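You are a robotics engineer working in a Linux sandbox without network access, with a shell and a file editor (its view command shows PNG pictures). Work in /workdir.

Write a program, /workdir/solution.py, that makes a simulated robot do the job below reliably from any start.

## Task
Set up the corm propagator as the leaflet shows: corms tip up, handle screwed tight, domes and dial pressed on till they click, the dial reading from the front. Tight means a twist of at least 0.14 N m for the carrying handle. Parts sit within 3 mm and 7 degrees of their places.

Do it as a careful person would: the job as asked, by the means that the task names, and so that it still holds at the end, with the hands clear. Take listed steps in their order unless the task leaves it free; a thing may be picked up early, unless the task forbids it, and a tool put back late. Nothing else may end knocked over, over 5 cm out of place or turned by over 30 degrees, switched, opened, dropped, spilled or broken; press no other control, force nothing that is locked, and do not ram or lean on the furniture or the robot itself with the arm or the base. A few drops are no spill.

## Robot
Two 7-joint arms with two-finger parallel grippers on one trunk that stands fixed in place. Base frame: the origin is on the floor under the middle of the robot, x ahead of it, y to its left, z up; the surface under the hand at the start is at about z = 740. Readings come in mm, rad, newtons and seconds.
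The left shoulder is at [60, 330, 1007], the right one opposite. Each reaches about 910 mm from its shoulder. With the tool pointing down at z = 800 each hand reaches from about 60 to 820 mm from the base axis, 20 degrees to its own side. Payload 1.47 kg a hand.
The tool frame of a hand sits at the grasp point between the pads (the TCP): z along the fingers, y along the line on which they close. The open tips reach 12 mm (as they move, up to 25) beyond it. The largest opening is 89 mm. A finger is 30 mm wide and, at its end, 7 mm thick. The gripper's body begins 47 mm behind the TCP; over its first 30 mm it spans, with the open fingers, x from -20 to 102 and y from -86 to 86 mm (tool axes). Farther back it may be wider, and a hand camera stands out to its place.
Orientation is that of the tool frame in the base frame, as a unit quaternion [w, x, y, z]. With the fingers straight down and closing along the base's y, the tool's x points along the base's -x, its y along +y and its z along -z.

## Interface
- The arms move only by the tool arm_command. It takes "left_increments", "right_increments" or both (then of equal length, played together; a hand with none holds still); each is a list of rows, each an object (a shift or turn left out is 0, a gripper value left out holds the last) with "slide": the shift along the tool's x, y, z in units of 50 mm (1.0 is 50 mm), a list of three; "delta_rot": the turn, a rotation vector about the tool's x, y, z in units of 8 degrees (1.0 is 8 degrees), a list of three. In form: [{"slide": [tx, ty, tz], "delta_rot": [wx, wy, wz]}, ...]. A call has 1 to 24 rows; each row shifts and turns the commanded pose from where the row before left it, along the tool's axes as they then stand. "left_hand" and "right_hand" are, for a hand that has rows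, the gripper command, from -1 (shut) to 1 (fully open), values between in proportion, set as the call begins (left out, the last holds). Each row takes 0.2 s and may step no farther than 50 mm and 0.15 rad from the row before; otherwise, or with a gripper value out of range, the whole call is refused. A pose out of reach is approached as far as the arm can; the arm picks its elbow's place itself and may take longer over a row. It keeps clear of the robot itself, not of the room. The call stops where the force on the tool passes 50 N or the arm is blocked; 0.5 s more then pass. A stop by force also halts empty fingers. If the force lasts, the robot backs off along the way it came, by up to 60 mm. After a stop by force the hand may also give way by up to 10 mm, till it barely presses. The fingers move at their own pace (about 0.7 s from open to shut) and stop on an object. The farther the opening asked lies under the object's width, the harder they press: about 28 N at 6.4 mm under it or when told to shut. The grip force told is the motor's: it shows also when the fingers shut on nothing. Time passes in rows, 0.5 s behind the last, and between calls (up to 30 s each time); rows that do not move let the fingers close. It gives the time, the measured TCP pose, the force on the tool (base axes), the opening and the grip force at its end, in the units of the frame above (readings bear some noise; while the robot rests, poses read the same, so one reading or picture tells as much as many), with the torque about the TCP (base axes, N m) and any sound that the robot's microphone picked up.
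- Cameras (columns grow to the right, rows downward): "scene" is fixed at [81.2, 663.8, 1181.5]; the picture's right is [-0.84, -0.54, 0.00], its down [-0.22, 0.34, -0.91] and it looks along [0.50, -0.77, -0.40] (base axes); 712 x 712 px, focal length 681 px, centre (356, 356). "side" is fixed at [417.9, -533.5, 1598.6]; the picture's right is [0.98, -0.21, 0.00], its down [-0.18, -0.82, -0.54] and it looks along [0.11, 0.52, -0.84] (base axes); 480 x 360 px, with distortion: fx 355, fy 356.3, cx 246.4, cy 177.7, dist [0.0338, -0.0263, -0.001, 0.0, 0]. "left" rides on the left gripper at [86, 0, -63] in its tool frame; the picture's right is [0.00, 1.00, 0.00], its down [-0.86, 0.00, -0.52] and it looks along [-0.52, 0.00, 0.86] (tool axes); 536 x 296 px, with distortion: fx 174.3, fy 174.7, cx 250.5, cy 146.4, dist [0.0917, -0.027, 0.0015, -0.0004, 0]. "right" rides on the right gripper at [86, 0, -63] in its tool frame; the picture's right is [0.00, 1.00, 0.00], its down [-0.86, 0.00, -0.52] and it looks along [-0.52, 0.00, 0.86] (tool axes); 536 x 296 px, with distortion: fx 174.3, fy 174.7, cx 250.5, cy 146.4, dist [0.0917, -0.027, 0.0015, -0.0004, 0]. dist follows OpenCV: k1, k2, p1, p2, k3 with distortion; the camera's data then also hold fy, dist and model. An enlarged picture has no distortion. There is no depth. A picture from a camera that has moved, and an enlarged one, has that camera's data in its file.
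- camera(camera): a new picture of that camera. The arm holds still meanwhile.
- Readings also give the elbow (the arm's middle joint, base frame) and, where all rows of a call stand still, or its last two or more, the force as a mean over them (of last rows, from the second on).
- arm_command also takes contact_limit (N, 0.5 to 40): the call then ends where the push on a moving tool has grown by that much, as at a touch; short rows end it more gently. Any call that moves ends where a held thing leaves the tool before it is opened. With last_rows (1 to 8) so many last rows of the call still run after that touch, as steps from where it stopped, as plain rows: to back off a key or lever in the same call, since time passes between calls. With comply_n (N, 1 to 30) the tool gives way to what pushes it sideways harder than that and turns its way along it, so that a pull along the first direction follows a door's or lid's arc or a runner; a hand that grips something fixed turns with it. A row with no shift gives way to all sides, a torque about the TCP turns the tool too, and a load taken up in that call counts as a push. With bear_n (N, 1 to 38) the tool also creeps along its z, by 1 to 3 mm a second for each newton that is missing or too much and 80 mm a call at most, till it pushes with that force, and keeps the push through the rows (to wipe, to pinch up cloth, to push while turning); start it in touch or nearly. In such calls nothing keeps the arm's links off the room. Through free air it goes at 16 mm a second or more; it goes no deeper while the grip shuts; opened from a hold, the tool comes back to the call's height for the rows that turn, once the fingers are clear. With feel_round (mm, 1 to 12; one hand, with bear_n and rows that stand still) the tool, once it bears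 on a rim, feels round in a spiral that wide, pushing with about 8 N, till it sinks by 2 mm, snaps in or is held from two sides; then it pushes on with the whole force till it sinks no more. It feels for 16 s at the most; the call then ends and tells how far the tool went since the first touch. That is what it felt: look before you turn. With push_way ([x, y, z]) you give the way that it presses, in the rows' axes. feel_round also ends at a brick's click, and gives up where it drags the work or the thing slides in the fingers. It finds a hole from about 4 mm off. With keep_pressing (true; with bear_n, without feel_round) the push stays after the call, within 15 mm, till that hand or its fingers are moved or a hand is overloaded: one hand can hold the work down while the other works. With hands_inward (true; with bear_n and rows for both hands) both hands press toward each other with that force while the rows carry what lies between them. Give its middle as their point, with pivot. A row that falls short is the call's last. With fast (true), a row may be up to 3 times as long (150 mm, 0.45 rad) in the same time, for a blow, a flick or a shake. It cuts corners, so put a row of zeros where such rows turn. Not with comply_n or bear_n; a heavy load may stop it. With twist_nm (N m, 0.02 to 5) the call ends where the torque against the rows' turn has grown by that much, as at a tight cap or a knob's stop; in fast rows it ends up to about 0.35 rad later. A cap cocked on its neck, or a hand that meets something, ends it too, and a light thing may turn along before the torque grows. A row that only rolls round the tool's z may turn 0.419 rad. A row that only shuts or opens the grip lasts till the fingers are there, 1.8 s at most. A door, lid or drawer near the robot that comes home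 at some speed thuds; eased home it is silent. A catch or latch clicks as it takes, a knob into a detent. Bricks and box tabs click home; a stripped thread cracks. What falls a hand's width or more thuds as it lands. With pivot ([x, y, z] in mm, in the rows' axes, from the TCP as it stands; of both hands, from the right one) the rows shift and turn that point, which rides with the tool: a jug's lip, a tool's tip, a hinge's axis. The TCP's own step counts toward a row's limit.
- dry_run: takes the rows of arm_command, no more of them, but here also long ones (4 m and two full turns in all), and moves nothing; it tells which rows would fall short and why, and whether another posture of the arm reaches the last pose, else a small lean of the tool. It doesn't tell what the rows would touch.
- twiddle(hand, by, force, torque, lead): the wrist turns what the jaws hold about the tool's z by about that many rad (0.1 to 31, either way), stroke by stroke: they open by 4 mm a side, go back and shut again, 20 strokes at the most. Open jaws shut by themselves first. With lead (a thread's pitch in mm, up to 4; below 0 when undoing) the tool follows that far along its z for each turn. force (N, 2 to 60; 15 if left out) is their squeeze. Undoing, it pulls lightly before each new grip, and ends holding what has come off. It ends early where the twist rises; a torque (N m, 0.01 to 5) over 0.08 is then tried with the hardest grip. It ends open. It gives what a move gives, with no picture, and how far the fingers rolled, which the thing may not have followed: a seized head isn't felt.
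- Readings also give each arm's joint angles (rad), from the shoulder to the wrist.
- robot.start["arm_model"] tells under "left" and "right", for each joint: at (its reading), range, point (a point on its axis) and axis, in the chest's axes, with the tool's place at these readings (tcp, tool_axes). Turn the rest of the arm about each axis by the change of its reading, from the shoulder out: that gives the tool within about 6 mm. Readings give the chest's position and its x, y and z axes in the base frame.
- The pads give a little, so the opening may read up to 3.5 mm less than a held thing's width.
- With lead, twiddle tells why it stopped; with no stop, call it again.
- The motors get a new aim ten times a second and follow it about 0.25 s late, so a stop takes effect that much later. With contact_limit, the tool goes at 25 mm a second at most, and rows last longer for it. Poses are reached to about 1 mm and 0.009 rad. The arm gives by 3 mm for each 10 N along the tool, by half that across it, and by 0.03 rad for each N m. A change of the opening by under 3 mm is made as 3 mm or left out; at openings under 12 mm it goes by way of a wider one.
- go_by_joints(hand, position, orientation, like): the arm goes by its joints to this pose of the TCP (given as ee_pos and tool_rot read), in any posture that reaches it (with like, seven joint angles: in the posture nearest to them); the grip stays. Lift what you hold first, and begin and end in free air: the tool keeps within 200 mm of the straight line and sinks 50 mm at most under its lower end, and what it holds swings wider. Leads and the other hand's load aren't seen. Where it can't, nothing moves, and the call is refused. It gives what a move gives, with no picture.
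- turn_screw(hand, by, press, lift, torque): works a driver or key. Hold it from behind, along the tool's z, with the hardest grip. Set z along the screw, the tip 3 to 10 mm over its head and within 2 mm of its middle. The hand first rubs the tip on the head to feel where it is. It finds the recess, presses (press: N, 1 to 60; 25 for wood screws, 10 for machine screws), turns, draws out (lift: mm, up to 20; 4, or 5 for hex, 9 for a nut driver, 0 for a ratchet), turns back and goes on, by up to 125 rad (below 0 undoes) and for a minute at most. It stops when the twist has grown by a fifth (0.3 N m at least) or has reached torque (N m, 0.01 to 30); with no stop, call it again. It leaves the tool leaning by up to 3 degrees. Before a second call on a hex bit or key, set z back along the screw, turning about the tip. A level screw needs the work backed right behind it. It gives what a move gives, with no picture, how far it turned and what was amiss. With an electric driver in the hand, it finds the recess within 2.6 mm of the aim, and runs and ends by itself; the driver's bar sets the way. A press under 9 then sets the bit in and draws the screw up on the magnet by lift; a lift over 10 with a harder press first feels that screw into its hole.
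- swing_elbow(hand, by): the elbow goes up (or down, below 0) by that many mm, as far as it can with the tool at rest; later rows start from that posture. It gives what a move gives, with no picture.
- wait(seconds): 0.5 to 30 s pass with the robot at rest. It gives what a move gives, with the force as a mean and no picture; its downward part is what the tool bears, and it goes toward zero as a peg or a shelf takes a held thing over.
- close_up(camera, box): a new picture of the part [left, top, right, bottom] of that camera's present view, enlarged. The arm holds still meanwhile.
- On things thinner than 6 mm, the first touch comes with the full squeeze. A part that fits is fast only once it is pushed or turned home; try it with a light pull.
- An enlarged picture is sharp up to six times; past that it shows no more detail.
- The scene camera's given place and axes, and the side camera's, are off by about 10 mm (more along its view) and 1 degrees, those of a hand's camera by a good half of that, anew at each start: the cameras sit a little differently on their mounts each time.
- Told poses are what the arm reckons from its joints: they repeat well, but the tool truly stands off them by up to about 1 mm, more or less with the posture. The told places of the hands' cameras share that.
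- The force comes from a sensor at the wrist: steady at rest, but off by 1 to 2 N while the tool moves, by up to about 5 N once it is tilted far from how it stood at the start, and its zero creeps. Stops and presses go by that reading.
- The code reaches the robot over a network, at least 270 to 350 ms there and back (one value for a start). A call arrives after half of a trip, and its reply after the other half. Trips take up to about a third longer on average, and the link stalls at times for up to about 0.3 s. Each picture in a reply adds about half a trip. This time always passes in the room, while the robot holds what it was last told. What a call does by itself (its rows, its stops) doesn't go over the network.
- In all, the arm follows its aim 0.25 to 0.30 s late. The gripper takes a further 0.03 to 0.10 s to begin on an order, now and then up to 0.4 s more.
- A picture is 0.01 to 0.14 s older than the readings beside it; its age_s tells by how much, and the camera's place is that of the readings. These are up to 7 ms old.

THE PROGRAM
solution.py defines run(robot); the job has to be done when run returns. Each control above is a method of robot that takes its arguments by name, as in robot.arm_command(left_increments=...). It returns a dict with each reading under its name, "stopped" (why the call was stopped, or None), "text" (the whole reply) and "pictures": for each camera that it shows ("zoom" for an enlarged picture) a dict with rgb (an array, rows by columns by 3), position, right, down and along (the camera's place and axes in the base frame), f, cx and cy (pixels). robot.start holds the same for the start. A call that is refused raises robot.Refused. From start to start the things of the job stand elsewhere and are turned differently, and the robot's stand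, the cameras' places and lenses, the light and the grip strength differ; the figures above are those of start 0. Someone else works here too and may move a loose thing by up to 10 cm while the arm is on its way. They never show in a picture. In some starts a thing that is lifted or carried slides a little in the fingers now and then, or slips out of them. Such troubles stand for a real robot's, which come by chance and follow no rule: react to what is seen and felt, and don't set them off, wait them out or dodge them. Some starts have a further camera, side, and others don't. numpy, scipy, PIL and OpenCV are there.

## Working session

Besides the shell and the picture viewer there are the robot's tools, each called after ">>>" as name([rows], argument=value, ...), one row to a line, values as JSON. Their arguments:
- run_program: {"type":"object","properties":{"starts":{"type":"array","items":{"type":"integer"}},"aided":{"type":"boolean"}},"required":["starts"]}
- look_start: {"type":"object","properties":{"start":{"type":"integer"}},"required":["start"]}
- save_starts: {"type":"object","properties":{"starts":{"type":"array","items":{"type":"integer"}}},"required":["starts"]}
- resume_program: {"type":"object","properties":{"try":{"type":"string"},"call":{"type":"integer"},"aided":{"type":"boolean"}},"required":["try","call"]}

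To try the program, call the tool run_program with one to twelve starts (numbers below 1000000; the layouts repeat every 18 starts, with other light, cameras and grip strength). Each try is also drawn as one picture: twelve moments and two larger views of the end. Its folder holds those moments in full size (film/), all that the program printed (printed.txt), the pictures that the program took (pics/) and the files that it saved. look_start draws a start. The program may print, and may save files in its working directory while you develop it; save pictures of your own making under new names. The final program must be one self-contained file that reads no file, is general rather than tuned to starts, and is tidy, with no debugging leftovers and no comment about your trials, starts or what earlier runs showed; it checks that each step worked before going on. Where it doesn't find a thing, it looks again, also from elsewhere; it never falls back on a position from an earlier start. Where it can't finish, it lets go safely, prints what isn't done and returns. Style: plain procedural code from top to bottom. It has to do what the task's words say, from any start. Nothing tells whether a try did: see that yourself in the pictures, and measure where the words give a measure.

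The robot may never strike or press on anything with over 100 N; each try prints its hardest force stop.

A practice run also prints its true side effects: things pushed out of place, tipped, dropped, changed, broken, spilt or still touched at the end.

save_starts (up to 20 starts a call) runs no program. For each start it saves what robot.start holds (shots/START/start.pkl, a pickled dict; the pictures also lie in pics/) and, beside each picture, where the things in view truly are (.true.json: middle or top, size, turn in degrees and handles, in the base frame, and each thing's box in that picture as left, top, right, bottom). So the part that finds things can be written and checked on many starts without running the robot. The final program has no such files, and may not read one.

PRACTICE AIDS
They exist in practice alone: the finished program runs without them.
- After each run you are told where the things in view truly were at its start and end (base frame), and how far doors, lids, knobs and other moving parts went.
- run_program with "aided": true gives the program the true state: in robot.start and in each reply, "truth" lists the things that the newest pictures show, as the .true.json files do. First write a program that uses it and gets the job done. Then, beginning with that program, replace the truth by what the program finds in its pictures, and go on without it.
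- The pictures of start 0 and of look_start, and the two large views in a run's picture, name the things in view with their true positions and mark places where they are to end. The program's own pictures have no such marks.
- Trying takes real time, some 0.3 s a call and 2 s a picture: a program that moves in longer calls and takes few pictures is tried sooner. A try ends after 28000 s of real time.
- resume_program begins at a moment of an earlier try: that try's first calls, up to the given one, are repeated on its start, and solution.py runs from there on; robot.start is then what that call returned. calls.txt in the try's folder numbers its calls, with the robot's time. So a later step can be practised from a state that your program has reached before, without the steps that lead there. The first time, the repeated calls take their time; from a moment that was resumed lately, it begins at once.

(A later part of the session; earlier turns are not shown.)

```bash
cd /workdir; cat p6_base.py p7_parts.py
```

```text
# ---------------------------------------------------------------- setting the base straight
def base_at(middle, yaw):
    """The base with the middle of its plate at that spot."""
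    return {"kind": "base", "p": np.r_[middle[:2], TABLE] + turn(yaw) @ (0, 15, 0), "R": turn(yaw)}


def way_home():
    """Poses that lead the base, between the trays, to the table's edge with its front toward the robot."""
    base, trays = STATE["base"], STATE["trays"].values()
    edge = max(STATE["edge"], 350)
    ys = np.arange(*sorted(tray["p"][1] for tray in trays), 2)

    def space(P):
        return min(distance(tray, P).min() for tray in trays)

    plate = rectangle((0, -15, 2), 120, 97.5, step=15)[:, :3]
    x = max(edge + 106, min(edge + 175, 560))
    spare = np.array([space(to_world(base_at((x, y), -90), plate)) for y in ys])
    home = (x, min(ys[spare >= min(spare.max(), 14)], key=abs), -90)
    yaw = -90 + wrap(yaw_of(base["R"]) + 90)
    stops = [np.r_[to_world(base, (0, -15, 0))[:2], yaw], home]
    if abs(yaw + 90) > 12:
        spot = max(((x, y) for x in edge + np.arange(130, 200, 10) for y in ys), key=lambda q: space(np.r_[q, TABLE + 8]))
        stops[1:1] = [spot + (yaw,), spot + (-90,)]
        print("turning room", space(np.r_[spot, TABLE + 8]) - 153)  #dbg
    way = [stops[0]]
    for a, b in zip(np.array(stops), np.array(stops[1:])):
        way += list(np.linspace(a, b, int(np.linalg.norm((b - a) * (1, 1, 2)) / 12) + 2)[1:])
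    return np.array(way)


def slot_grip(pose, slot, flip, tilt):
    """TCP and yaw for holding the base by a label slot; pose is the plate's middle and its yaw."""
    yaw = pose[2] + flip
    return grip_point({"kind": "slot", "p": to_world(base_at(pose, pose[2]), slot)}, yaw, tilt), yaw


def drag_base():
    """Slides the base home, as far as one grip on a label slot will do. Tells whether it was home already."""
    way = way_home()
    print("base from", way[0].round(1), "to", way[-1].round(1), len(way))  #dbg
    if all(np.abs(way[-1] - way[0]) < (10, 10, 5)):
        return True
    options, points = [], hand_points(GRIPS["slot"][2])
    for hand in ARMS:
        for slot in SLOTS:
            for flip, tilt in product((0, 180), (0, 15, -15)):
                grips = [slot_grip(pose, slot, flip, tilt) for pose in way]
                whole = wrist_yaw(hand, *grips[0]) - grips[0][1]
                spans = [stretch(hand, p + 40 * UP, orient(yaw, tilt)) for p, yaw in grips]
                rolls = [abs(yaw + whole - heading(hand, p) - 180 * SIDE[hand]) for p, yaw in grips]
                count = int(np.argmax(np.r_[(np.array(spans) > 635) | (np.array(rolls) > 162), True]))
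                things = columns(to_world(STATE["base"], slot))
                if count > 1 and clearance(points, grips[0][0], orient(grips[0][1], tilt), things) > 4:
                    options.append((count - max(spans[:count]) / 1000 - abs(tilt) / 20, count, hand, slot, flip, tilt))
    if not options:
        raise RuntimeError("the base is out of reach")
    _, count, hand, slot, flip, tilt = max(options, key=lambda option: option[0])
    print("drag", count, hand, slot, flip, tilt)  #dbg
    arm = ARMS[hand]
    use(hand)
    p, yaw = slot_grip(way[0], slot, flip, tilt)
    travel(hand, p + 45 * UP, yaw, tilt, GRIPS["slot"][2])
    if see_base(hand, to_world(STATE["base"], slot)):
        start = np.r_[to_world(STATE["base"], (0, -15, 0))[:2], way[0, 2] + wrap(yaw_of(STATE["base"]["R"]) - way[0, 2])]
        p, yaw = slot_grip(start, slot, flip, tilt)
        whole = wrist_yaw(hand, p, yaw) - yaw
        move(hand, p + 25 * UP, yaw + whole)
        if not move(hand, p, step=4, contact_limit=6)["stopped"]:
            move(hand, gap=0)
            st(hand, "slot shut")  #dbg
            if abs(arm["gap"] - GRIPS["slot"][1]) < 2.5:
                grips = [slot_grip(pose, slot, flip, tilt) for pose in way[1:count]]
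                leads = np.clip(np.diff(way[:count, 2]), -5, 5)  # the slot twists a little in the fingers
                follow(hand, [np.r_[p, yaw + whole + lead, tilt] for (p, yaw), lead in zip(grips, leads)])
                st(hand, "dragged")  #dbg
                STATE["base"] = base_at(way[count - 1], way[count - 1, 2])
        move(hand, gap=GRIPS["slot"][2])
        rise(hand, 40)
    find_base(hand)
    return False


def see_base(hand, spot):
    """Takes a close look at the base round a spot, and tells whether it is about where it was."""
    view = look(hand, ball(spot, 160))
    base = fit_base(STATE["base"], view, (4, 4, 0.7, 0, 0, 1.5), (5, 3, 2, 1.2, 0.8))
    show("base", view, [base], [carried(hand)] if ARMS[hand].get("held") else []); print("see", fmt(base), "moved", (base["p"] - STATE["base"]["p"]).round(1))  #dbg
    if base["match"] > 0.65:
        STATE["base"] = base
    return base["match"] > 0.65


# ---------------------------------------------------------------- taking and fitting a part
# How high over its seat a part's foot meets the mouth of the seat, and under what height it is surely inside.
MOUTHS = {"handle": (12, 8.5), "dial": (6, 3.5), "cup": (11, 5.5), "corm": (8, 4), "dome": (6, 3.5), "label": (16, 8)}
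# Where to try a seat, one after the other: along the pads and across them.
TRIES = [(0, 0), (0, 0), (1.2, 0), (-1.2, 0), (0, 1), (0, -1), (2.5, 0), (-2.5, 0), (4, 0), (-4, 0)]


def extent(part, margin):
    """Points round a part, to aim a picture by."""
    return ball(middle_of(part), max(height(part["kind"]), 45) + margin)


def holding(hand):
    return "held" in ARMS[hand] and not lost(hand)


def turn_between(part, goal):
    """The turn that a keyed part needs to stand like the goal."""
    angle = yaw_of(goal["R"]) - yaw_of(part["R"])
    return {"dial": wrap(angle), "label": wrap(2 * angle) / 2}.get(part["kind"], 0)


def see_part(hand, part, others):
    """A loose part as a close look shows it, or None if it isn't there."""
    view, spread = look(hand, extent(part, 35)), (3, 3, 0.1, 0, 0, 8 * (part["kind"] == "label"))
    for stand in (STANDS.get(part["kind"], []), []):
        fits = [fit(dict(part, p=p, parts=stand), [view], spread, (4, 2.5, 1.5, 0.8), others)
                for p in part["p"] + np.r_[disc(0, 4, 4), [(0, 0, 0)]]]
        seen = dict(max(fits, key=lambda one: one["match"]), parts=[])
        score = search(view, part["name"], seen["p"], (0, 0), 2, [seen["R"]], 1)[0]["score"]
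        show("hover", view, [dict(seen, parts=stand)], others); print("hover", part["name"], "%.2f" % score, fmt(seen), "moved", (seen["p"] - part["p"]).round(1), true(seen))  #dbg
        if seen["match"] > 0.62 and score > 0.6 * LEAST_SCORE[part["kind"]]:
            return read_dial(view, seen) if part["kind"] == "dial" else seen
    return None


def grasp(hand, part, p, width, spare=0):
    """Goes down to p, or till it touches within 'spare' of it, and tells whether the fingers shut on the part."""
    arm, opening = ARMS[hand], ARMS[hand]["gap"]
    settle(hand, p + 32 * UP)
    if move(hand, p, step=3 if spare else 4, contact_limit=4)["stopped"]:
        st(hand, "bumped %.1f" % (arm["p"][2] - p[2]))  #dbg
        if arm["p"][2] - p[2] > 1.4 * spare:
            rise(hand, 40)
            return False
        move(hand, arm["p"] + 0.4 * UP)
    move(hand, gap=0)
    st(hand, "shut")  #dbg
    if abs(arm["gap"] - width) > min(max(2.5, width / 10), width / 2):
        move(hand, gap=opening)
        rise(hand, 40, step=10)
        return False
    arm["held"] = dict(relative(arm, part), opening=opening)
    arm["held"]["p"][1] *= abs(arm["held"]["p"][1]) > 3
    return True


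def pick(hand, part, yaw, tilt):
    """Takes up a loose part, if a close look finds it where it was seen."""
    arm, kind = ARMS[hand], part["kind"]
    others = [other for other in loose() + seated() if other is not part]
    use(hand)
    if not travel(hand, grip_point(part, yaw, tilt) + 40 * UP, yaw, tilt, GRIPS[kind][2]):
        return False
    seen = see_part(hand, part, others)
    if not seen:
        return False
    yaw = arm["yaw"] + turn_between(part, seen)
    p = grip_point(seen, yaw, tilt)
    move(hand, p + 32 * UP, yaw)
    if not grasp(hand, seen, p, GRIPS[kind][1]):
        return False
    if kind == "label":
        arm["held"]["R"] = arm["R"].T @ turn(np.degrees(np.arctan2(-arm["R"][0, 1], arm["R"][1, 1])))
    arm["held"]["origin"] = (seen, yaw)
    STATE["loose"] = {tray: [other for other in parts if other is not part] for tray, parts in STATE["loose"].items()}
    STATE["stands"] += [placed(seen, stand) for stand in STANDS.get(kind, [])]
    rise(hand, 30, step=8)
    return True


def let_go(hand):
    move(hand, gap=ARMS[hand].pop("held")["opening"])
    rise(hand, 40, step=10)


def upright_tilt(hand):
    """The hand's tilt at which the held part stands upright."""
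    axis = ARMS[hand]["held"]["R"][:, 2]
    return np.degrees(np.arctan2(-axis[0], -axis[2]))


def carry(hand, p, yaw):
    """Brings the held part upright with its foot to p, and tells whether it got there."""
    tilt = upright_tilt(hand)
    return holding(hand) and travel(hand, p - orient(yaw, tilt) @ ARMS[hand]["held"]["p"], yaw, tilt)


def lower(hand, goal, height, limit):
    """Lowers the held part to that height over the goal, or till it meets something. Tells its height then."""
    arm = ARMS[hand]
    move(hand, arm["aim"] + (goal["p"][2] + height - carried(hand)["p"][2]) * UP, step=1.3, contact_limit=limit)
    st(hand, "lower %s" % (carried(hand)["p"] - goal["p"]).round(1))  #dbg
    return carried(hand)["p"][2] - goal["p"][2]


def put_down(hand):
    """Lays the held part on the clearest spot of a tray; one that hangs head down is laid on its side."""
    arm, things = ARMS[hand], columns()
    points, top = hand_points(arm["held"]["opening"], arm["held"]), -arm["held"]["R"][2, 2]
    tilt = upright_tilt(hand) if top > 0.8 else -65 * (top < -0.6)
    lowest = (points @ orient(0, tilt)[2]).min()
    poses = [(to_world(tray, (x, y, 16 - lowest)), yaw) for tray in STATE["trays"].values()
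             for x in range(-90, 91, 30) for y in range(-75, 76, 30) for yaw in range(0, 360, 45)]

    def merit(pose):
        p, yaw = pose
        return min(clearance(points, p, orient(yaw, tilt), things), 25) - strain(hand, p, yaw, tilt) + RANDOM.uniform(0, 3)

    p, yaw = max(poses, key=merit)
    print("put down", p.round(), yaw, tilt, merit((p, yaw)))  #dbg
    if travel(hand, p + 10 * UP, yaw, tilt):
        move(hand, p - 25 * UP, step=2, contact_limit=3)
        st(hand, "put down")  #dbg


def put_back(hand):
    """Sets the held part down where it stood, or else on a clear spot, and lets go."""
    origin, yaw = ARMS[hand]["held"].get("origin", (None, 0))
    if origin and carry(hand, origin["p"] + 30 * UP, yaw):
        settle(hand, origin["p"] + 24 * UP, ARMS[hand]["held"]["p"], contact_limit=4)
        lower(hand, origin, -4, 4)
    elif holding(hand):
        put_down(hand)
    let_go(hand)


def see_held(hand, view):
    """Notes where the held part is, if the picture shows that it has slid or turned between the pads."""
    arm, part = ARMS[hand], carried(hand)
    pads, trust = to_world(arm, (tip_z(arm["gap"]) - 8) * UP), part.get("trust", 1)

    def merit(one):
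        return one["match"] - 0.008 * trust * np.linalg.norm(one["p"] - part["p"])

    def best(guesses, spread):
        return max((fit(guess, [view], spread, (3, 2, 1.2, 0.8), seated(), arm["R"], pads) for guess in guesses), key=merit)

    found = best([dict(part, p=part["p"] + slide * arm["R"][:, 2]) for slide in (0, -3, 3, -6, 6, 9)], (0.5, 0.5, 3, 1, 1, 0))
    if found["match"] < 0.8:
        E, edges, guesses = visible_edges(view, part, []), evidence(view, view["f"] / 130)[0], []
        shifts = 1.5 * (np.indices((17, 1, 13)).reshape(3, -1).T - (8, 0, 4)) @ arm["R"].T + pads
        for lean in range(-21, 22, 3):
            R = Rot.from_rotvec(lean * arm["R"][:, 1], degrees=True).as_matrix()
            score = edge_score(view, edges, shifts[:, None] + (E[:, :3] - pads) @ R.T, E[:, 3:6] @ R.T)
            guesses.append(dict(part, p=shifts[score.argmax()] + R @ (part["p"] - pads), R=R @ part["R"]))
        turned = best(guesses, (2, 0.5, 2, 2, 3, 0))
        print("   wide", fmt(turned), ((turned["p"] - part["p"]) @ arm["R"]).round(1), "narrow %.2f" % found["match"])  #dbg
        found = turned if merit(turned) > merit(found) + 0.04 * trust else found
    slid = found["match"] > 0.6 + 0.1 * trust and found["count"] > 20 and np.linalg.norm(found["p"] - part["p"]) > 1.8
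    print("carried", fmt(found), "SLID" * int(slid), ((found["p"] - part["p"]) @ arm["R"]).round(1), true(part)); DBG["held"] = found  #dbg
    if slid:
        arm["held"] = relative(arm, found)
    return slid


def see_seat(hand, seat):
    """Where the seat is now, by a close look from over it."""
    goal = placed(STATE["base"], seat)
    view = look(hand, np.r_[extent(carried(hand), 12), ball(goal["p"], 55)])
    see_held(hand, view)
    cups = [cup for cup in seated() if cup["kind"] == "cup" and np.linalg.norm((cup["p"] - goal["p"])[:2]) < 10]
    holder = cups[0] if cups else dict(STATE["base"], parts=[])
    others = [other for other in seated() if not cups or np.linalg.norm((other["p"] - holder["p"])) > 1]
    near = fit(holder, [view], (1, 1, 0.2, 0, 0, 0), (2, 1.2, 0.8), others + [carried(hand)] + [STATE["base"]] * len(cups))
    print("near", fmt(near), "off", (near["p"] - holder["p"]).round(1), true(near)); show("seat", view, [DBG["held"], near])  #dbg
    goal["p"] += (near["p"] - holder["p"]) * (near["match"] > 0.5)
    goal["p"][2] = TABLE + seat["p"][2]
    return goal


def screw_in(hand, goal):
    """Starts the handle on its thread, with a new grip if it sits askew."""
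    arm = ARMS[hand]
    if abs(arm["held"]["p"][0]) > 1.5 or abs(upright_tilt(hand)) > 2:
        standing = dict(goal, p=np.r_[goal["p"][:2], carried(hand)["p"][2]])
        move(hand, arm["p"], gap=GRIPS["handle"][2])
        move(hand, grip_point(standing, 0, 0), tilt=0, step=4)
        move(hand, gap=0)
        st(hand, "regrip")  #dbg
        arm["held"].update(relative(arm, standing))
    move(hand, yaw=arm["yaw"] - 300, bear_n=4, twist_nm=0.1)
    st(hand, "rolled %s" % (carried(hand)["p"] - goal["p"]).round(1))  #dbg


def tighten(hand):
    for _ in range(4):
        reply = note(STATE["robot"].twiddle(hand=hand, by=12, force=15, torque=0.22, lead=1.5))
        take_aim_from_reading(hand)
        st(hand, "twiddle")  #dbg
        if reply["stopped"]:
            return "rose to the torque" in reply["stopped"]
    return False


def push_home(hand, goal):
    """Lowers the held part into its seat and tells whether it went home."""
    kind = goal["kind"]
    mouth, inside = MOUTHS[kind]
    if not settle(hand, goal["p"] + (mouth + 5) * UP, ARMS[hand]["held"]["p"], contact_limit=4):
        return False
    height = lower(hand, goal, -7, 3)
    if height > 1.5 and kind != "handle":
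        height = lower(hand, goal, -7, 7)
    if height > inside or not holding(hand):
        return False
    if kind == "handle":
        screw_in(hand, goal)
    if kind in ("dial", "dome") and "snap" not in STATE["reply"]["text"]:
        lower(hand, goal, -14, 26)
        return "snap" in STATE["reply"]["text"]
    return True


def insert(hand, seat, yaw):
    """Carries the held part to its seat and fits it there; where it meets the rim, it lifts and tries anew."""
    arm, kind = ARMS[hand], seat["kind"]
    hover = (45 if kind == "dome" else MOUTHS[kind][0] + 15) * UP
    for along, across in TRIES:
        for _ in range(3):
            spot = to_world(STATE["base"], seat["p"])
            if not carry(hand, spot + hover, yaw):
                return False
            if see_base(hand, spot):
                break
            find_base(hand)
        else:
            return False
        goal = see_seat(hand, seat)
        goal["p"] += turn(arm["yaw"]) @ (along, across, 0)
        carry(hand, goal["p"] + hover, arm["yaw"] + turn_between(carried(hand), goal))
        home = push_home(hand, goal)
        move(hand, arm["p"])
        if home:
            return True
        arm["held"]["trust"] = 0.3
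        print("RETRY", seat["name"], along, across)  #dbg
        rise(hand, goal["p"][2] + hover[2] - carried(hand)["p"][2], step=5)
    return False


def sits_like(part, goal):
    """Whether a part is seen well within what is asked of its place."""
    straight = lean_of(part["R"]) < 6 and abs(turn_between(part, goal)) < 6
    return straight and np.linalg.norm(middle_of(part) - middle_of(goal)) < 2.8


def in_seat(hand, seat):
    """Looks whether a part sits as it should."""
    goal = placed(STATE["base"], seat)
    view = look(hand, extent(goal, 25))
    others = [placed(STATE["base"], other) for other in STATE["seated"] if other is not seat] + [STATE["base"]]
    part = fit(goal, [view], (2, 2, 1, 2, 2, 2 * (seat["kind"] == "label")), (3, 2, 1.2, 0.8), others)
    part = read_dial(view, part) if seat["kind"] == "dial" else part
    show("done", view, [part], others); print("DONE", seat["name"], fmt(part), "off", (part["p"] - goal["p"]).round(1), "twist %.1f" % turn_between(part, goal), sits_like(part, goal), true(part))  #dbg
    return part["match"] > 0.5 and sits_like(part, goal)
```

```bash
cd /workdir; cat p7b_recover.py p8_run.py dbg.py
```

```text
# ---------------------------------------------------------------- going after a part that has slipped away
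# Turn of the hand, how far it stands back and up, and its tilt, for three looks at one spot.
ANGLES = [(20, 0, 200, -20), (20, 90, 180, 5), (110, 70, 180, 5)]


def known():
    """All the things whose places are known, and a hand that holds a part out."""
    parts = [part for part in loose() if not part.get("unseen")]
    stands = [placed(part, stand) for part in parts for stand in STANDS.get(part["kind"], [])]
    things = [STATE["base"], *STATE["trays"].values()] + seated() + parts + stands + STATE["stands"]
    return [dict(thing, parts=[]) for thing in things] + [tool(hand) for hand in ARMS if "held" in ARMS[hand]]


def hand_for(spot):
    return "left" if spot[1] > 0 else "right"


def look_round(hand, spot, size):
    """Pictures of a spot from three sides."""
    use(hand)
    views = []
    for angle in ANGLES:
        look_from(hand, np.r_[spot[:2], max(spot[2], TABLE + 20)], *angle)
        views.append(look(hand, ball(spot, size)))
    return views


def see_stray(hand, guess):
    """A part's pose by close looks from three sides, or None if they don't show it there."""
    views = look_round(hand, middle_of(guess), max(height(guess["kind"]), 50) + 45)
    turns = np.array([guess["R"]] * 4 + [guess["R"] @ np.diag([1, -1, -1])]).repeat(4000, 0)
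    poses = shaken(np.tile(middle_of(guess), (len(turns), 1)), turns, 5, 12)
    part = spot_stray(views, guess["name"], *poses, known(), (2, 1.2, 0.7))[0]
    spread = (3, 3, 3, 4, 4, 4 * (guess["kind"] == "label"))
    direct = fit(dict(part, p=guess["p"], R=guess["R"]), views, spread, (5, 3, 2, 1.2, 0.8), known(), guess["R"], middle_of(guess))
    if direct["match"] > part["match"] + 0.03 and direct["R"][:, 2] @ part["R"][:, 2] > 0:
        part = direct
    part["p"] = part["p"] + np.clip(-room(skin(part), [*STATE["trays"].values(), STATE["base"]]).min(), 0, 2) * UP
    for view in views if part["kind"] == "dial" else []:
        part = read_dial(view, part)
    for v in views: v["world"] = known(); v["guess"] = guess; show("close", v, [part], known())  #dbg
    print("close", fmt(part), "score %.2f" % part["score"], true(part))  #dbg
    return part if part["match"] > 0.58 and part["match"] ** 2 * part["score"] > 0.09 else None


def find_stray(name, spot):
    """Looks for a part round a spot, and then over the rest of the table."""
    places = [STATE["base"]["p"] + (70, 0, 0)] + [tray["p"] for tray in STATE["trays"].values()]
    for place in [spot] + sorted(places, key=lambda place: np.linalg.norm(place - spot)):
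        place = np.r_[place[:2], TABLE + 20]
        views = look_round(hand_for(place), place, 300)
        guesses = spot_stray(views, name, *landings(name.split()[-1], place, 180, known()), known(), (3.5, 2.5, 1.5, 1))
        for v in views: v["world"] = known(); v["guess"] = guesses[0]; show("wide", v, guesses[:1], known())  #dbg
        print("wide", [(middle_of(g).round().tolist(), round(lean_of(g["R"])), round(float(g["score"]), 2), round(g["match"], 2)) for g in guesses[:3]])  #dbg
        for _ in range(2):
            if guesses and guesses[0]["score"] > 0.09:
                part = see_stray(hand_for(guesses[0]["p"]), guesses[0])
                if part:
                    return part
                guesses = [other for other in guesses if np.linalg.norm(middle_of(other) - middle_of(guesses[0])) > 20]
    raise RuntimeError("a %s has gone astray and wasn't found" % name)


def pinch(points, tips, yaw, tilt):
    """The TCP for shutting on a part with the fingertips about at 'tips', and the part's width there."""
    R = orient(yaw, tilt)
    x, y, z = ((points - tips) @ R).T
    y, well_inside = (y[(np.abs(x) < 13) & (z < depth)] for depth in (0.5, -2.5))
    if len(well_inside) < 12 or np.ptp(y) > min(np.ptp(well_inside) + 1, OPEN - 12) or z.min() < -55:
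        return None
    return {"p": tips + R @ (0, (y.min() + y.max()) / 2, -tip_z(np.ptp(y))), "width": np.ptp(y), "gap": np.ptp(y) + 9}


def ways_to_hold(part):
    """Grips on a part that lies anyhow: by its top to seat it, by its side to hand it over, or any to move it.
    A grip's slant is the hand's tilt at which the part would stand upright."""
    kind, axis, points = part["kind"], part["R"][:, 2], skin(part)
    levels, least, most = SIDE_GRIPS[kind]
    guide = part["R"][:, 1] if kind == "label" and axis[2] > 0.65 else axis
    for yaw in np.degrees(np.arctan2(guide[1], guide[0])) + np.arange(0, 360, 10):
        along = np.abs(turn(yaw)[:, 1] @ part["R"])
        x, _, z = turn(-yaw) @ axis
        lean = np.degrees(np.arctan2(x, z))
        frame = turn(yaw) @ Rot.from_euler("y", lean, degrees=True).as_matrix()
        spin = yaw_of(frame.T @ part["R"])

        def squared(level, spin):
            """The part as the pads will turn it."""
            return dict(part, p=to_world(part, level * UP) - level * frame[:, 2], R=frame @ turn(spin))

        tips, width, opening = GRIPS[kind]
        if along[1] > 0.8 and along[0] < 0.1 if kind == "label" else along[2] < 0.2:
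            held = squared(tips + 4, 0 if kind == "label" else spin)
            for slant in [0] if kind == "handle" else range(-30, 31, 5):
                p = held["p"] + frame @ grip_point({"kind": kind, "p": np.zeros(3)}, 0, slant)
                yield {"way": "top", "part": held, "p": p, "yaw": yaw, "tilt": slant - lean, "slant": slant, "spin": spin,
                       "width": width, "gap": min(opening, width + 13), "spare": 1, "skew": along[2]}
        slants = np.sign(lean) * np.arange(75, 106, 5) if along[2] < 0.2 and 35 < abs(lean) < 145 else []
        for level, slant in product(levels, slants):
            held = squared(level, spin)
            grip = pinch(skin(held), to_world(held, level * UP) + most * orient(yaw, slant - lean)[:, 2], yaw, slant - lean)
            if grip:
                yield dict(grip, way="side", part=held, yaw=yaw, tilt=slant - lean, slant=slant, spare=most - least + 1,
                           skew=along[2] + 0.06 * levels.index(level))
        if (along.max() if kind == "label" else max(along[2], 1 - along[2] ** 2)) < 0.96:
            continue
        for depth in {most, min(most, middle_of(part)[2] + 14 - points[:, 2].max())} if axis[2] ** 2 > 0.4 else [most]:
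            for shift, tilt in product(range(-20, 21, 10), (0, -20, 20)):
                grip = pinch(points, middle_of(part) + orient(yaw, tilt) @ (shift, 0, depth), yaw, tilt)
                if grip:
                    skew = 0.5 * np.sqrt(1 - along.max() ** 2) * (kind == "label") + along[2] * (1.1 - along[2])
                    skew += abs(shift) / 200 + (20 - tilt) / 80 * (axis[2] < -0.7)
                    yield dict(grip, way="any", part=part, yaw=yaw, tilt=tilt, spare=most - least + 1, skew=skew)


def room_for(grip, things):
    """How much room the open hand has on its way down to a grip."""
    tips = [(x, side * (grip["gap"] / 2 + y), tip_z(grip["gap"])) for x in range(-15, 16, 3) for y in (0, 3.5, 7) for side in (-1, 1)]
    P = np.r_[hand_points(grip["gap"]), tips] @ orient(grip["yaw"], grip["tilt"]).T + grip["p"]
    P = np.vstack([P + (grip["spare"] - 1 + up) * UP for up in (0, 10, 22, 36, 55)])
    leaflet = max(STATE["leaflet"], middle_of(grip["part"])[0] + 20) + 0.4 * (P[:, 2] - TABLE)
    return min(room(P, things).min(), (leaflet + 5 - P[:, 0]).min())


def plan_stray(part, goal, hands):
    """The best grip on a stray part, or None if there is no room for any."""
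    kind, options, ends = part["kind"], [], {}
    things = [thing for thing in known() if distance(thing, middle_of(part)) < 130]
    points, at_goal = hand_points(GRIPS[kind][2]), columns(goal["p"])
    for grip in ways_to_hold(part):
        for hand in hands if abs(grip["tilt"]) <= 40 else []:
            merit = {"top": 18, "side": 9, "any": 0}[grip["way"]] + RANDOM.uniform() - 12 * grip["skew"]
            merit -= 0.06 * abs(grip["tilt"]) + 0.3 * strain(hand, grip["p"], grip["yaw"], grip["tilt"]) ** 1.2
            if grip["way"] == "top":
                turns = {"dial": [-grip["spin"]], "label": [0, 180]}.get(kind, range(0, 360, 10))
                yaws = [heading(hand, goal["p"]) - 22] if kind == "handle" else yaw_of(goal["R"]) + np.array(turns)
                key = (hand, grip["slant"], yaws[0])
                ends[key] = ends.get(key) or max((comfort(hand, goal, yaw, grip["slant"], points, at_goal), yaw) for yaw in yaws)
                merit += 0.7 * min(ends[key][0] - 10, 0) - 0.08 * abs(grip["slant"])
                grip = dict(grip, goal_yaw=ends[key][1])
            elif grip["way"] == "side":
                merit -= 0.1 * abs(abs(grip["slant"]) - 90) + (SIDE[hand] * goal["p"][1] > 0)
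            options.append(dict(grip, hand=hand, merit=merit))
    best = {"merit": -30}
    for grip in sorted(options, key=lambda grip: -grip["merit"]):
        if grip["merit"] + 4 > best["merit"]:
            space = room_for(grip, things)
            best = max(best, dict(grip, room=space, merit=grip["merit"] + min(space, 4) + 12 * min(space, 0)), key=lambda one: one["merit"])
    print("stray plan", {k: (np.round(v, 1).tolist() if not isinstance(v, str) else v) for k, v in best.items() if k != "part"})  #dbg
    return best if "hand" in best else None


def seize(grip):
    hand = grip["hand"]
    use(hand)
    return (travel(hand, grip["p"] + 45 * UP, grip["yaw"], grip["tilt"], grip["gap"])
            and grasp(hand, grip["part"], grip["p"], grip["width"], grip["spare"]))


def hand_over(giver, goal):
    """Turns the held part upright over the base's side, and has the other hand take it from above. Tells that grip."""
    arm, taker, side = ARMS[giver], OTHER[giver], SIDE[giver]
    tilt = np.clip(upright_tilt(giver), -90, 90)
    x, y, _ = STATE["base"]["p"]
    spot = np.r_[min(x - 15, 565), (0, 915) if goal["kind"] == "handle" else (np.clip(y + 100 * side, -150, 150), 945)]
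    if not travel(giver, spot, -90 * side * np.sign(tilt), 0) or move(giver, tilt=tilt)["stopped"] or lost(giver):
        return None
    st(giver, "held out")  #dbg
    for _ in range(3):
        part = see_stray(taker, carried(giver)) if holding(giver) else None
        grip = part and plan_stray(part, goal, [taker])
        if grip and grip["way"] == "top" and seize(grip):
            move(giver, gap=arm.pop("held")["opening"] + 6)
            st(taker, "taken over")  #dbg
            move(giver, arm["aim"] + (0, 60 * side, 0), step=10)
            move(giver, arm["aim"] + (0, 170 * side, 0))
            move(giver, tilt=0)
            park(giver)
            return grip
    park(taker)
    move(giver, tilt=0)
    return None


def recover(part, seat):
    """Gets a stray part upright into a hand. Tells the hand and its yaw for the seat, or None."""
    seat["astray"], goal = part["p"], placed(STATE["base"], seat)
    grip = plan_stray(part, goal, ARMS)
    if not grip or not seize(grip):
        return None
    hand = grip["hand"]
    rise(hand, 30, step=8)
    if grip["way"] != "top":
        grip = grip["way"] == "side" and holding(hand) and hand_over(hand, goal)
    if not grip:
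        put_back(hand)
        seat["astray"] = ARMS[hand]["p"]
    return grip and (grip["hand"], grip["goal_yaw"])


# ---------------------------------------------------------------- the job
def set_base():
    for _ in range(6):
        if drag_base():
            return
    raise RuntimeError("the base couldn't be set straight")


def seats():
    """The leaflet's parts and their seats in order: the back row first, and first the side far from the tray."""
    from_left, from_right = (3, 2, 1, 0), (2, 3, 0, 1)
    steps = ([("handle", PLATE * UP), ("dial", DIAL_RING)] + [("cup", RINGS[i]) for i in from_left]
             + [("dark corm" if RINGS[i][0] < 0 else "pale corm", RINGS[i] + 25 * UP) for i in from_left]
             + [("dome", RINGS[i] + 30 * UP) for i in from_right]
             + [("black label" if SLOTS[i][0] < 0 else "white label", SLOTS[i]) for i in from_right])
    return [{"name": name, "kind": name.split()[-1], "p": p, "R": np.eye(3), "tries": 0} for name, p in steps]


def is_seated(kind, spot):
    return any(part["kind"] == kind and np.allclose(part["p"][:2], spot[:2]) for part in STATE["seated"])


def fetch(seat):
    """Takes a part for the seat from its tray. Tells the hand that has it and its yaw for the seat, or None."""
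    name = seat["name"]
    tray = next(tray for tray in KIT if name in KIT[tray])
    for viewpoint in VIEWPOINTS[:1] + VIEWPOINTS:
        survey(tray, viewpoint)
        parts = [part for part in loose() if part["name"] == name and not part.get("unseen")]
        choice = plan(parts, placed(STATE["base"], seat))
        if choice and pick(*choice[:4]):
            return choice[0], choice[4]
    seat["astray"] = STATE["trays"][tray]["p"]
    STATE["loose"][tray] = [part for part in STATE["loose"][tray] if part["name"] != name]
    return None


def check_corms():
    """Looks at the corms that stand open in their cups, and takes the first one that has been knocked off the list."""
    for seat in [seat for seat in STATE["seated"] if seat["kind"] == "corm" and not is_seated("dome", seat["p"])]:
        goal = placed(STATE["base"], seat)
        hand = hand_for(goal["p"])
        use(hand)
        look_from(hand, goal["p"], 20, 0, 130, 0)
        if not in_seat(hand, seat):
            STATE["seated"] = [other for other in STATE["seated"] if other is not seat]
            part = see_stray(hand, goal)
            if not part or not sits_like(part, goal):
                seat["astray"] = goal["p"]
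                return
            STATE["seated"].append(seat)


def fit_part(seat):
    """Makes one try at filling a seat, and tells whether it worked. A part that gets away is noted as astray."""
    print("=====", seat["name"], seat["p"], STATE["reply"]["time_s"])  #dbg
    if "astray" in seat:
        part = find_stray(seat["name"], seat["astray"])
        if seat["kind"] in ("cup", "corm", "label") and sits_like(part, placed(STATE["base"], seat)):
            return True
        taken = recover(part, seat)
    else:
        taken = fetch(seat)
    if not taken:
        return False
    hand, yaw = taken
    dev_drop(hand, seat, yaw)  #dbg
    if not insert(hand, seat, yaw):
        print("LOST" if lost(hand) else "PUT BACK", seat["name"], carried(hand)["p"].round())  #dbg
        seat["tries"] += 2 * holding(hand)
        put_back(hand)
        seat["astray"] = ARMS[hand]["p"]
        return False
    if seat["kind"] == "handle" and not tighten(hand):
        raise RuntimeError("the handle isn't tight")
    let_go(hand)
    seat["astray"] = ARMS[hand]["p"]
    return seat["kind"] == "handle" or in_seat(hand, seat) or seat["kind"] in ("dial", "dome")


def look_things_over():
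    if RESUME: return  #dbg
    for hand in ARMS:
        park(hand)
    for name, hand in NEAR_HAND.items():
        use(hand)
        calibrate(hand)
        find_tray(name)
    for name in ("purple tray", "brown tray"):
        survey(name, VIEWPOINTS[0])
    set_base()


def build(todo):
    """Fills the seats in order. After a mishap, the corms are checked before the work goes on."""
    while True:
        seat = next((seat for seat in todo if not is_seated(seat["kind"], seat["p"])), None)
        if not seat:
            return
        seat["tries"] += 1
        if seat["tries"] > 12:
            raise RuntimeError("a %s couldn't be fitted" % seat["name"])
        if "astray" not in seat: checkpoint(str(len(STATE["seated"])))  #dbg
        if fit_part(seat):
            del seat["astray"]
            STATE["seated"].append(seat)
            if seat["kind"] == "handle":
                find_base("right")
                set_base()
        if seat["tries"] > 1 or "astray" in seat:
            check_corms()


def run(robot):
    begin(robot)
    todo = seats()
    if "ASTRAY" in globals(): todo[len(STATE["seated"])]["astray"] = np.array(ASTRAY, float)  #dbg
    try:
        look_things_over()
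        build(todo)
    except (RuntimeError, robot.Refused) as trouble:
        print("Stopped:", trouble)
        print("Not done:", ", ".join(seat["name"] for seat in todo if not is_seated(seat["kind"], seat["p"])))
    for hand in ARMS:
        if "held" in ARMS[hand]:
            put_back(hand)
    for hand in ARMS:
        park(hand)


import pickle, time
DBG = {"n": 0}
import builtins
def print(*a):
    with open("log.txt", "a") as f: builtins.print(*a, file=f)
def trace(r):
    press = [l for l in r["text"].split("\n") if "hardest press" in l or "heard" in l]
    with open("trace.txt", "a") as f:
        builtins.print(r["time_s"], *[(h, r[h + "_ee_pos"], r[h + "_elbow"], r[h + "_joint angles"]) for h in ("left", "right")], press, file=f)
def overlay(view, things, k=1.5, others=None):
    im = cv2.resize(np.ascontiguousarray(view["rgb"][..., ::-1]), None, fx=k, fy=k, interpolation=cv2.INTER_CUBIC)
    for t in things:
        E = visible_edges(view, t, others if others is not None else [])
        for u in (project(view, E[:, :3]) if len(E) else []):
            cv2.circle(im, (int(((u[0] + .5) * k - .5) * 16), int(((u[1] + .5) * k - .5) * 16)), 16, (0, 0, 255), -1, cv2.LINE_AA, 4)
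    return np.ascontiguousarray(im[::-1, ::-1])
def show(tag, view, things, others=None):
    DBG["n"] += 1
    im = overlay(view, things, others=others)
    cv2.putText(im, f"{DBG['n']} {tag} " + " ".join(f"{t.get('match', 0):.2f}" for t in things[:4]), (4, 18), 0, 0.6, (255, 255, 0), 2)
    cv2.imwrite(f"d{DBG['n']:03d}_{tag}.jpg", im, [1, 88])
    v = dict(view, rgb=cv2.imencode(".png", view["rgb"])[1])
    pickle.dump((v, things, others), open(f"d{DBG['n']:03d}_{tag}.pkl", "wb"))
def unshow(path):
    v, things, others = pickle.load(open(path, "rb"))
    v["rgb"] = cv2.imdecode(v["rgb"], 1)
    return v, things, others
def fmt(t):
    return f"{t['kind']} {np.round(t['p'], 2).tolist()} yaw {yaw_of(t['R']):.2f} lean {lean_of(t['R']):.2f} match {t.get('match', 0):.2f}/{t.get('count', 0)}"
def st(h, tag=""):
    a = ARMS[h]; r = STATE["reply"]
    extra = [l for l in r["text"].split("\n") if not any(k in l for k in ("_ee_pos", "_tool_rot", "_ft_force", "_torque", "_finger_gap", "_gripper_force", "_joint a", "_elbow", "chest", "time_s", "mean force", "allow a turn"))]
    print("  ", tag, r["time_s"], a["p"].round(1).tolist(), "e", (a["p"] - a["aim"]).round(1).tolist(), "yaw %.1f" % a["yaw"], "F", a["force"].round(1).tolist(), "T", r[h + "_torque"], "gap", a["gap"], r[h + "_gripper_force"], "j3,7", a["joints"][2], a["joints"][6], (r["stopped"] or "")[:90], [e[:150] for e in extra if not e.startswith(("stops so far", "stopped in row"))])
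def checkpoint(tag, **more):
    pickle.dump((ARMS, {k: v for k, v in STATE.items() if k not in ("robot", "reply")}, more), open(f"cp_{tag}.pkl", "wb")); print("CHECKPOINT", tag, STATE["reply"]["time_s"])
    if tag == str(globals().get("STOP")): raise RuntimeError("dev stop")
def restore(robot, path):
    import glob
    arms, state, more = pickle.load(open(glob.glob("/workdir/runs/" + path)[0], "rb"))
    for h in ARMS: ARMS[h].update(arms[h])
    STATE.update(state); STATE["robot"] = robot
    for s in STATE["seated"]: s.setdefault("tries", 1)
    STATE["leaflet"] = max(tray["p"][0] for tray in STATE["trays"].values()) + TRAY[0] + 25
    note(robot.wait(seconds=0.5))
    if "ASTRAY" in globals():
        for h in ARMS: ARMS[h].pop("yaw"); take_aim_from_reading(h)
    return more
def true(thing):
    T = DBG.get("truth")
    if not T: return ""
    if isinstance(T, dict): T = T["things"]
    T = [t for t in T if t["name"].split()[-1] == thing["kind"]]
    if not T: return ""
    mid = thing["p"] + thing["R"][:, 2] * {"cup": 18, "corm": 17, "dome": 26, "label": 25, "dial": 8.6, "handle": 57.4}.get(thing["kind"], 0)
    t = min(T, key=lambda t: np.linalg.norm(np.array(t["centre"]) - mid))
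    return "TRUE-EST %s yaw %s tilt %s" % ((np.array(t["centre"]) - mid).round(1).tolist(), t.get("yaw"), t.get("tilt"))
def things_true():
    T = DBG.get("truth") or []
    return T["things"] if isinstance(T, dict) else T
def dev_drop(hand, seat, yaw):
    i = len(STATE["seated"])
    if i not in globals().get("DROPS", []): return
    DROPS.remove(i); rng = np.random.default_rng([SEED, i, int(STATE["leaflet"])])
    arm, kind = ARMS[hand], seat["kind"]
    hover = (45 if kind == "dome" else MOUTHS[kind][0] + 15) * UP
    held = arm["held"]; tilt = arm["tilt"]
    p = to_world(STATE["base"], seat["p"]) + hover - orient(yaw, tilt) @ held["p"]
    yaw = wrist_yaw(hand, p, yaw)
    across = route(hand, np.r_[p, yaw, tilt], hand_points(arm["gap"], held))
    follow(hand, shaft(hand, arm["aim"], arm["yaw"], arm["tilt"], across[0, 2])[1:], step=25)
    k = len(across) - (rng.integers(3, 6) if rng.random() < 0.5 else rng.integers(3, max(4, len(across) - 2)))
    follow(hand, across[1:k], step=25)
    follow(hand, across[k:k + 3], gap=min(OPEN, arm["gap"] + 30), step=25)
    move(hand, gap=0); print("FORCED DROP")
```

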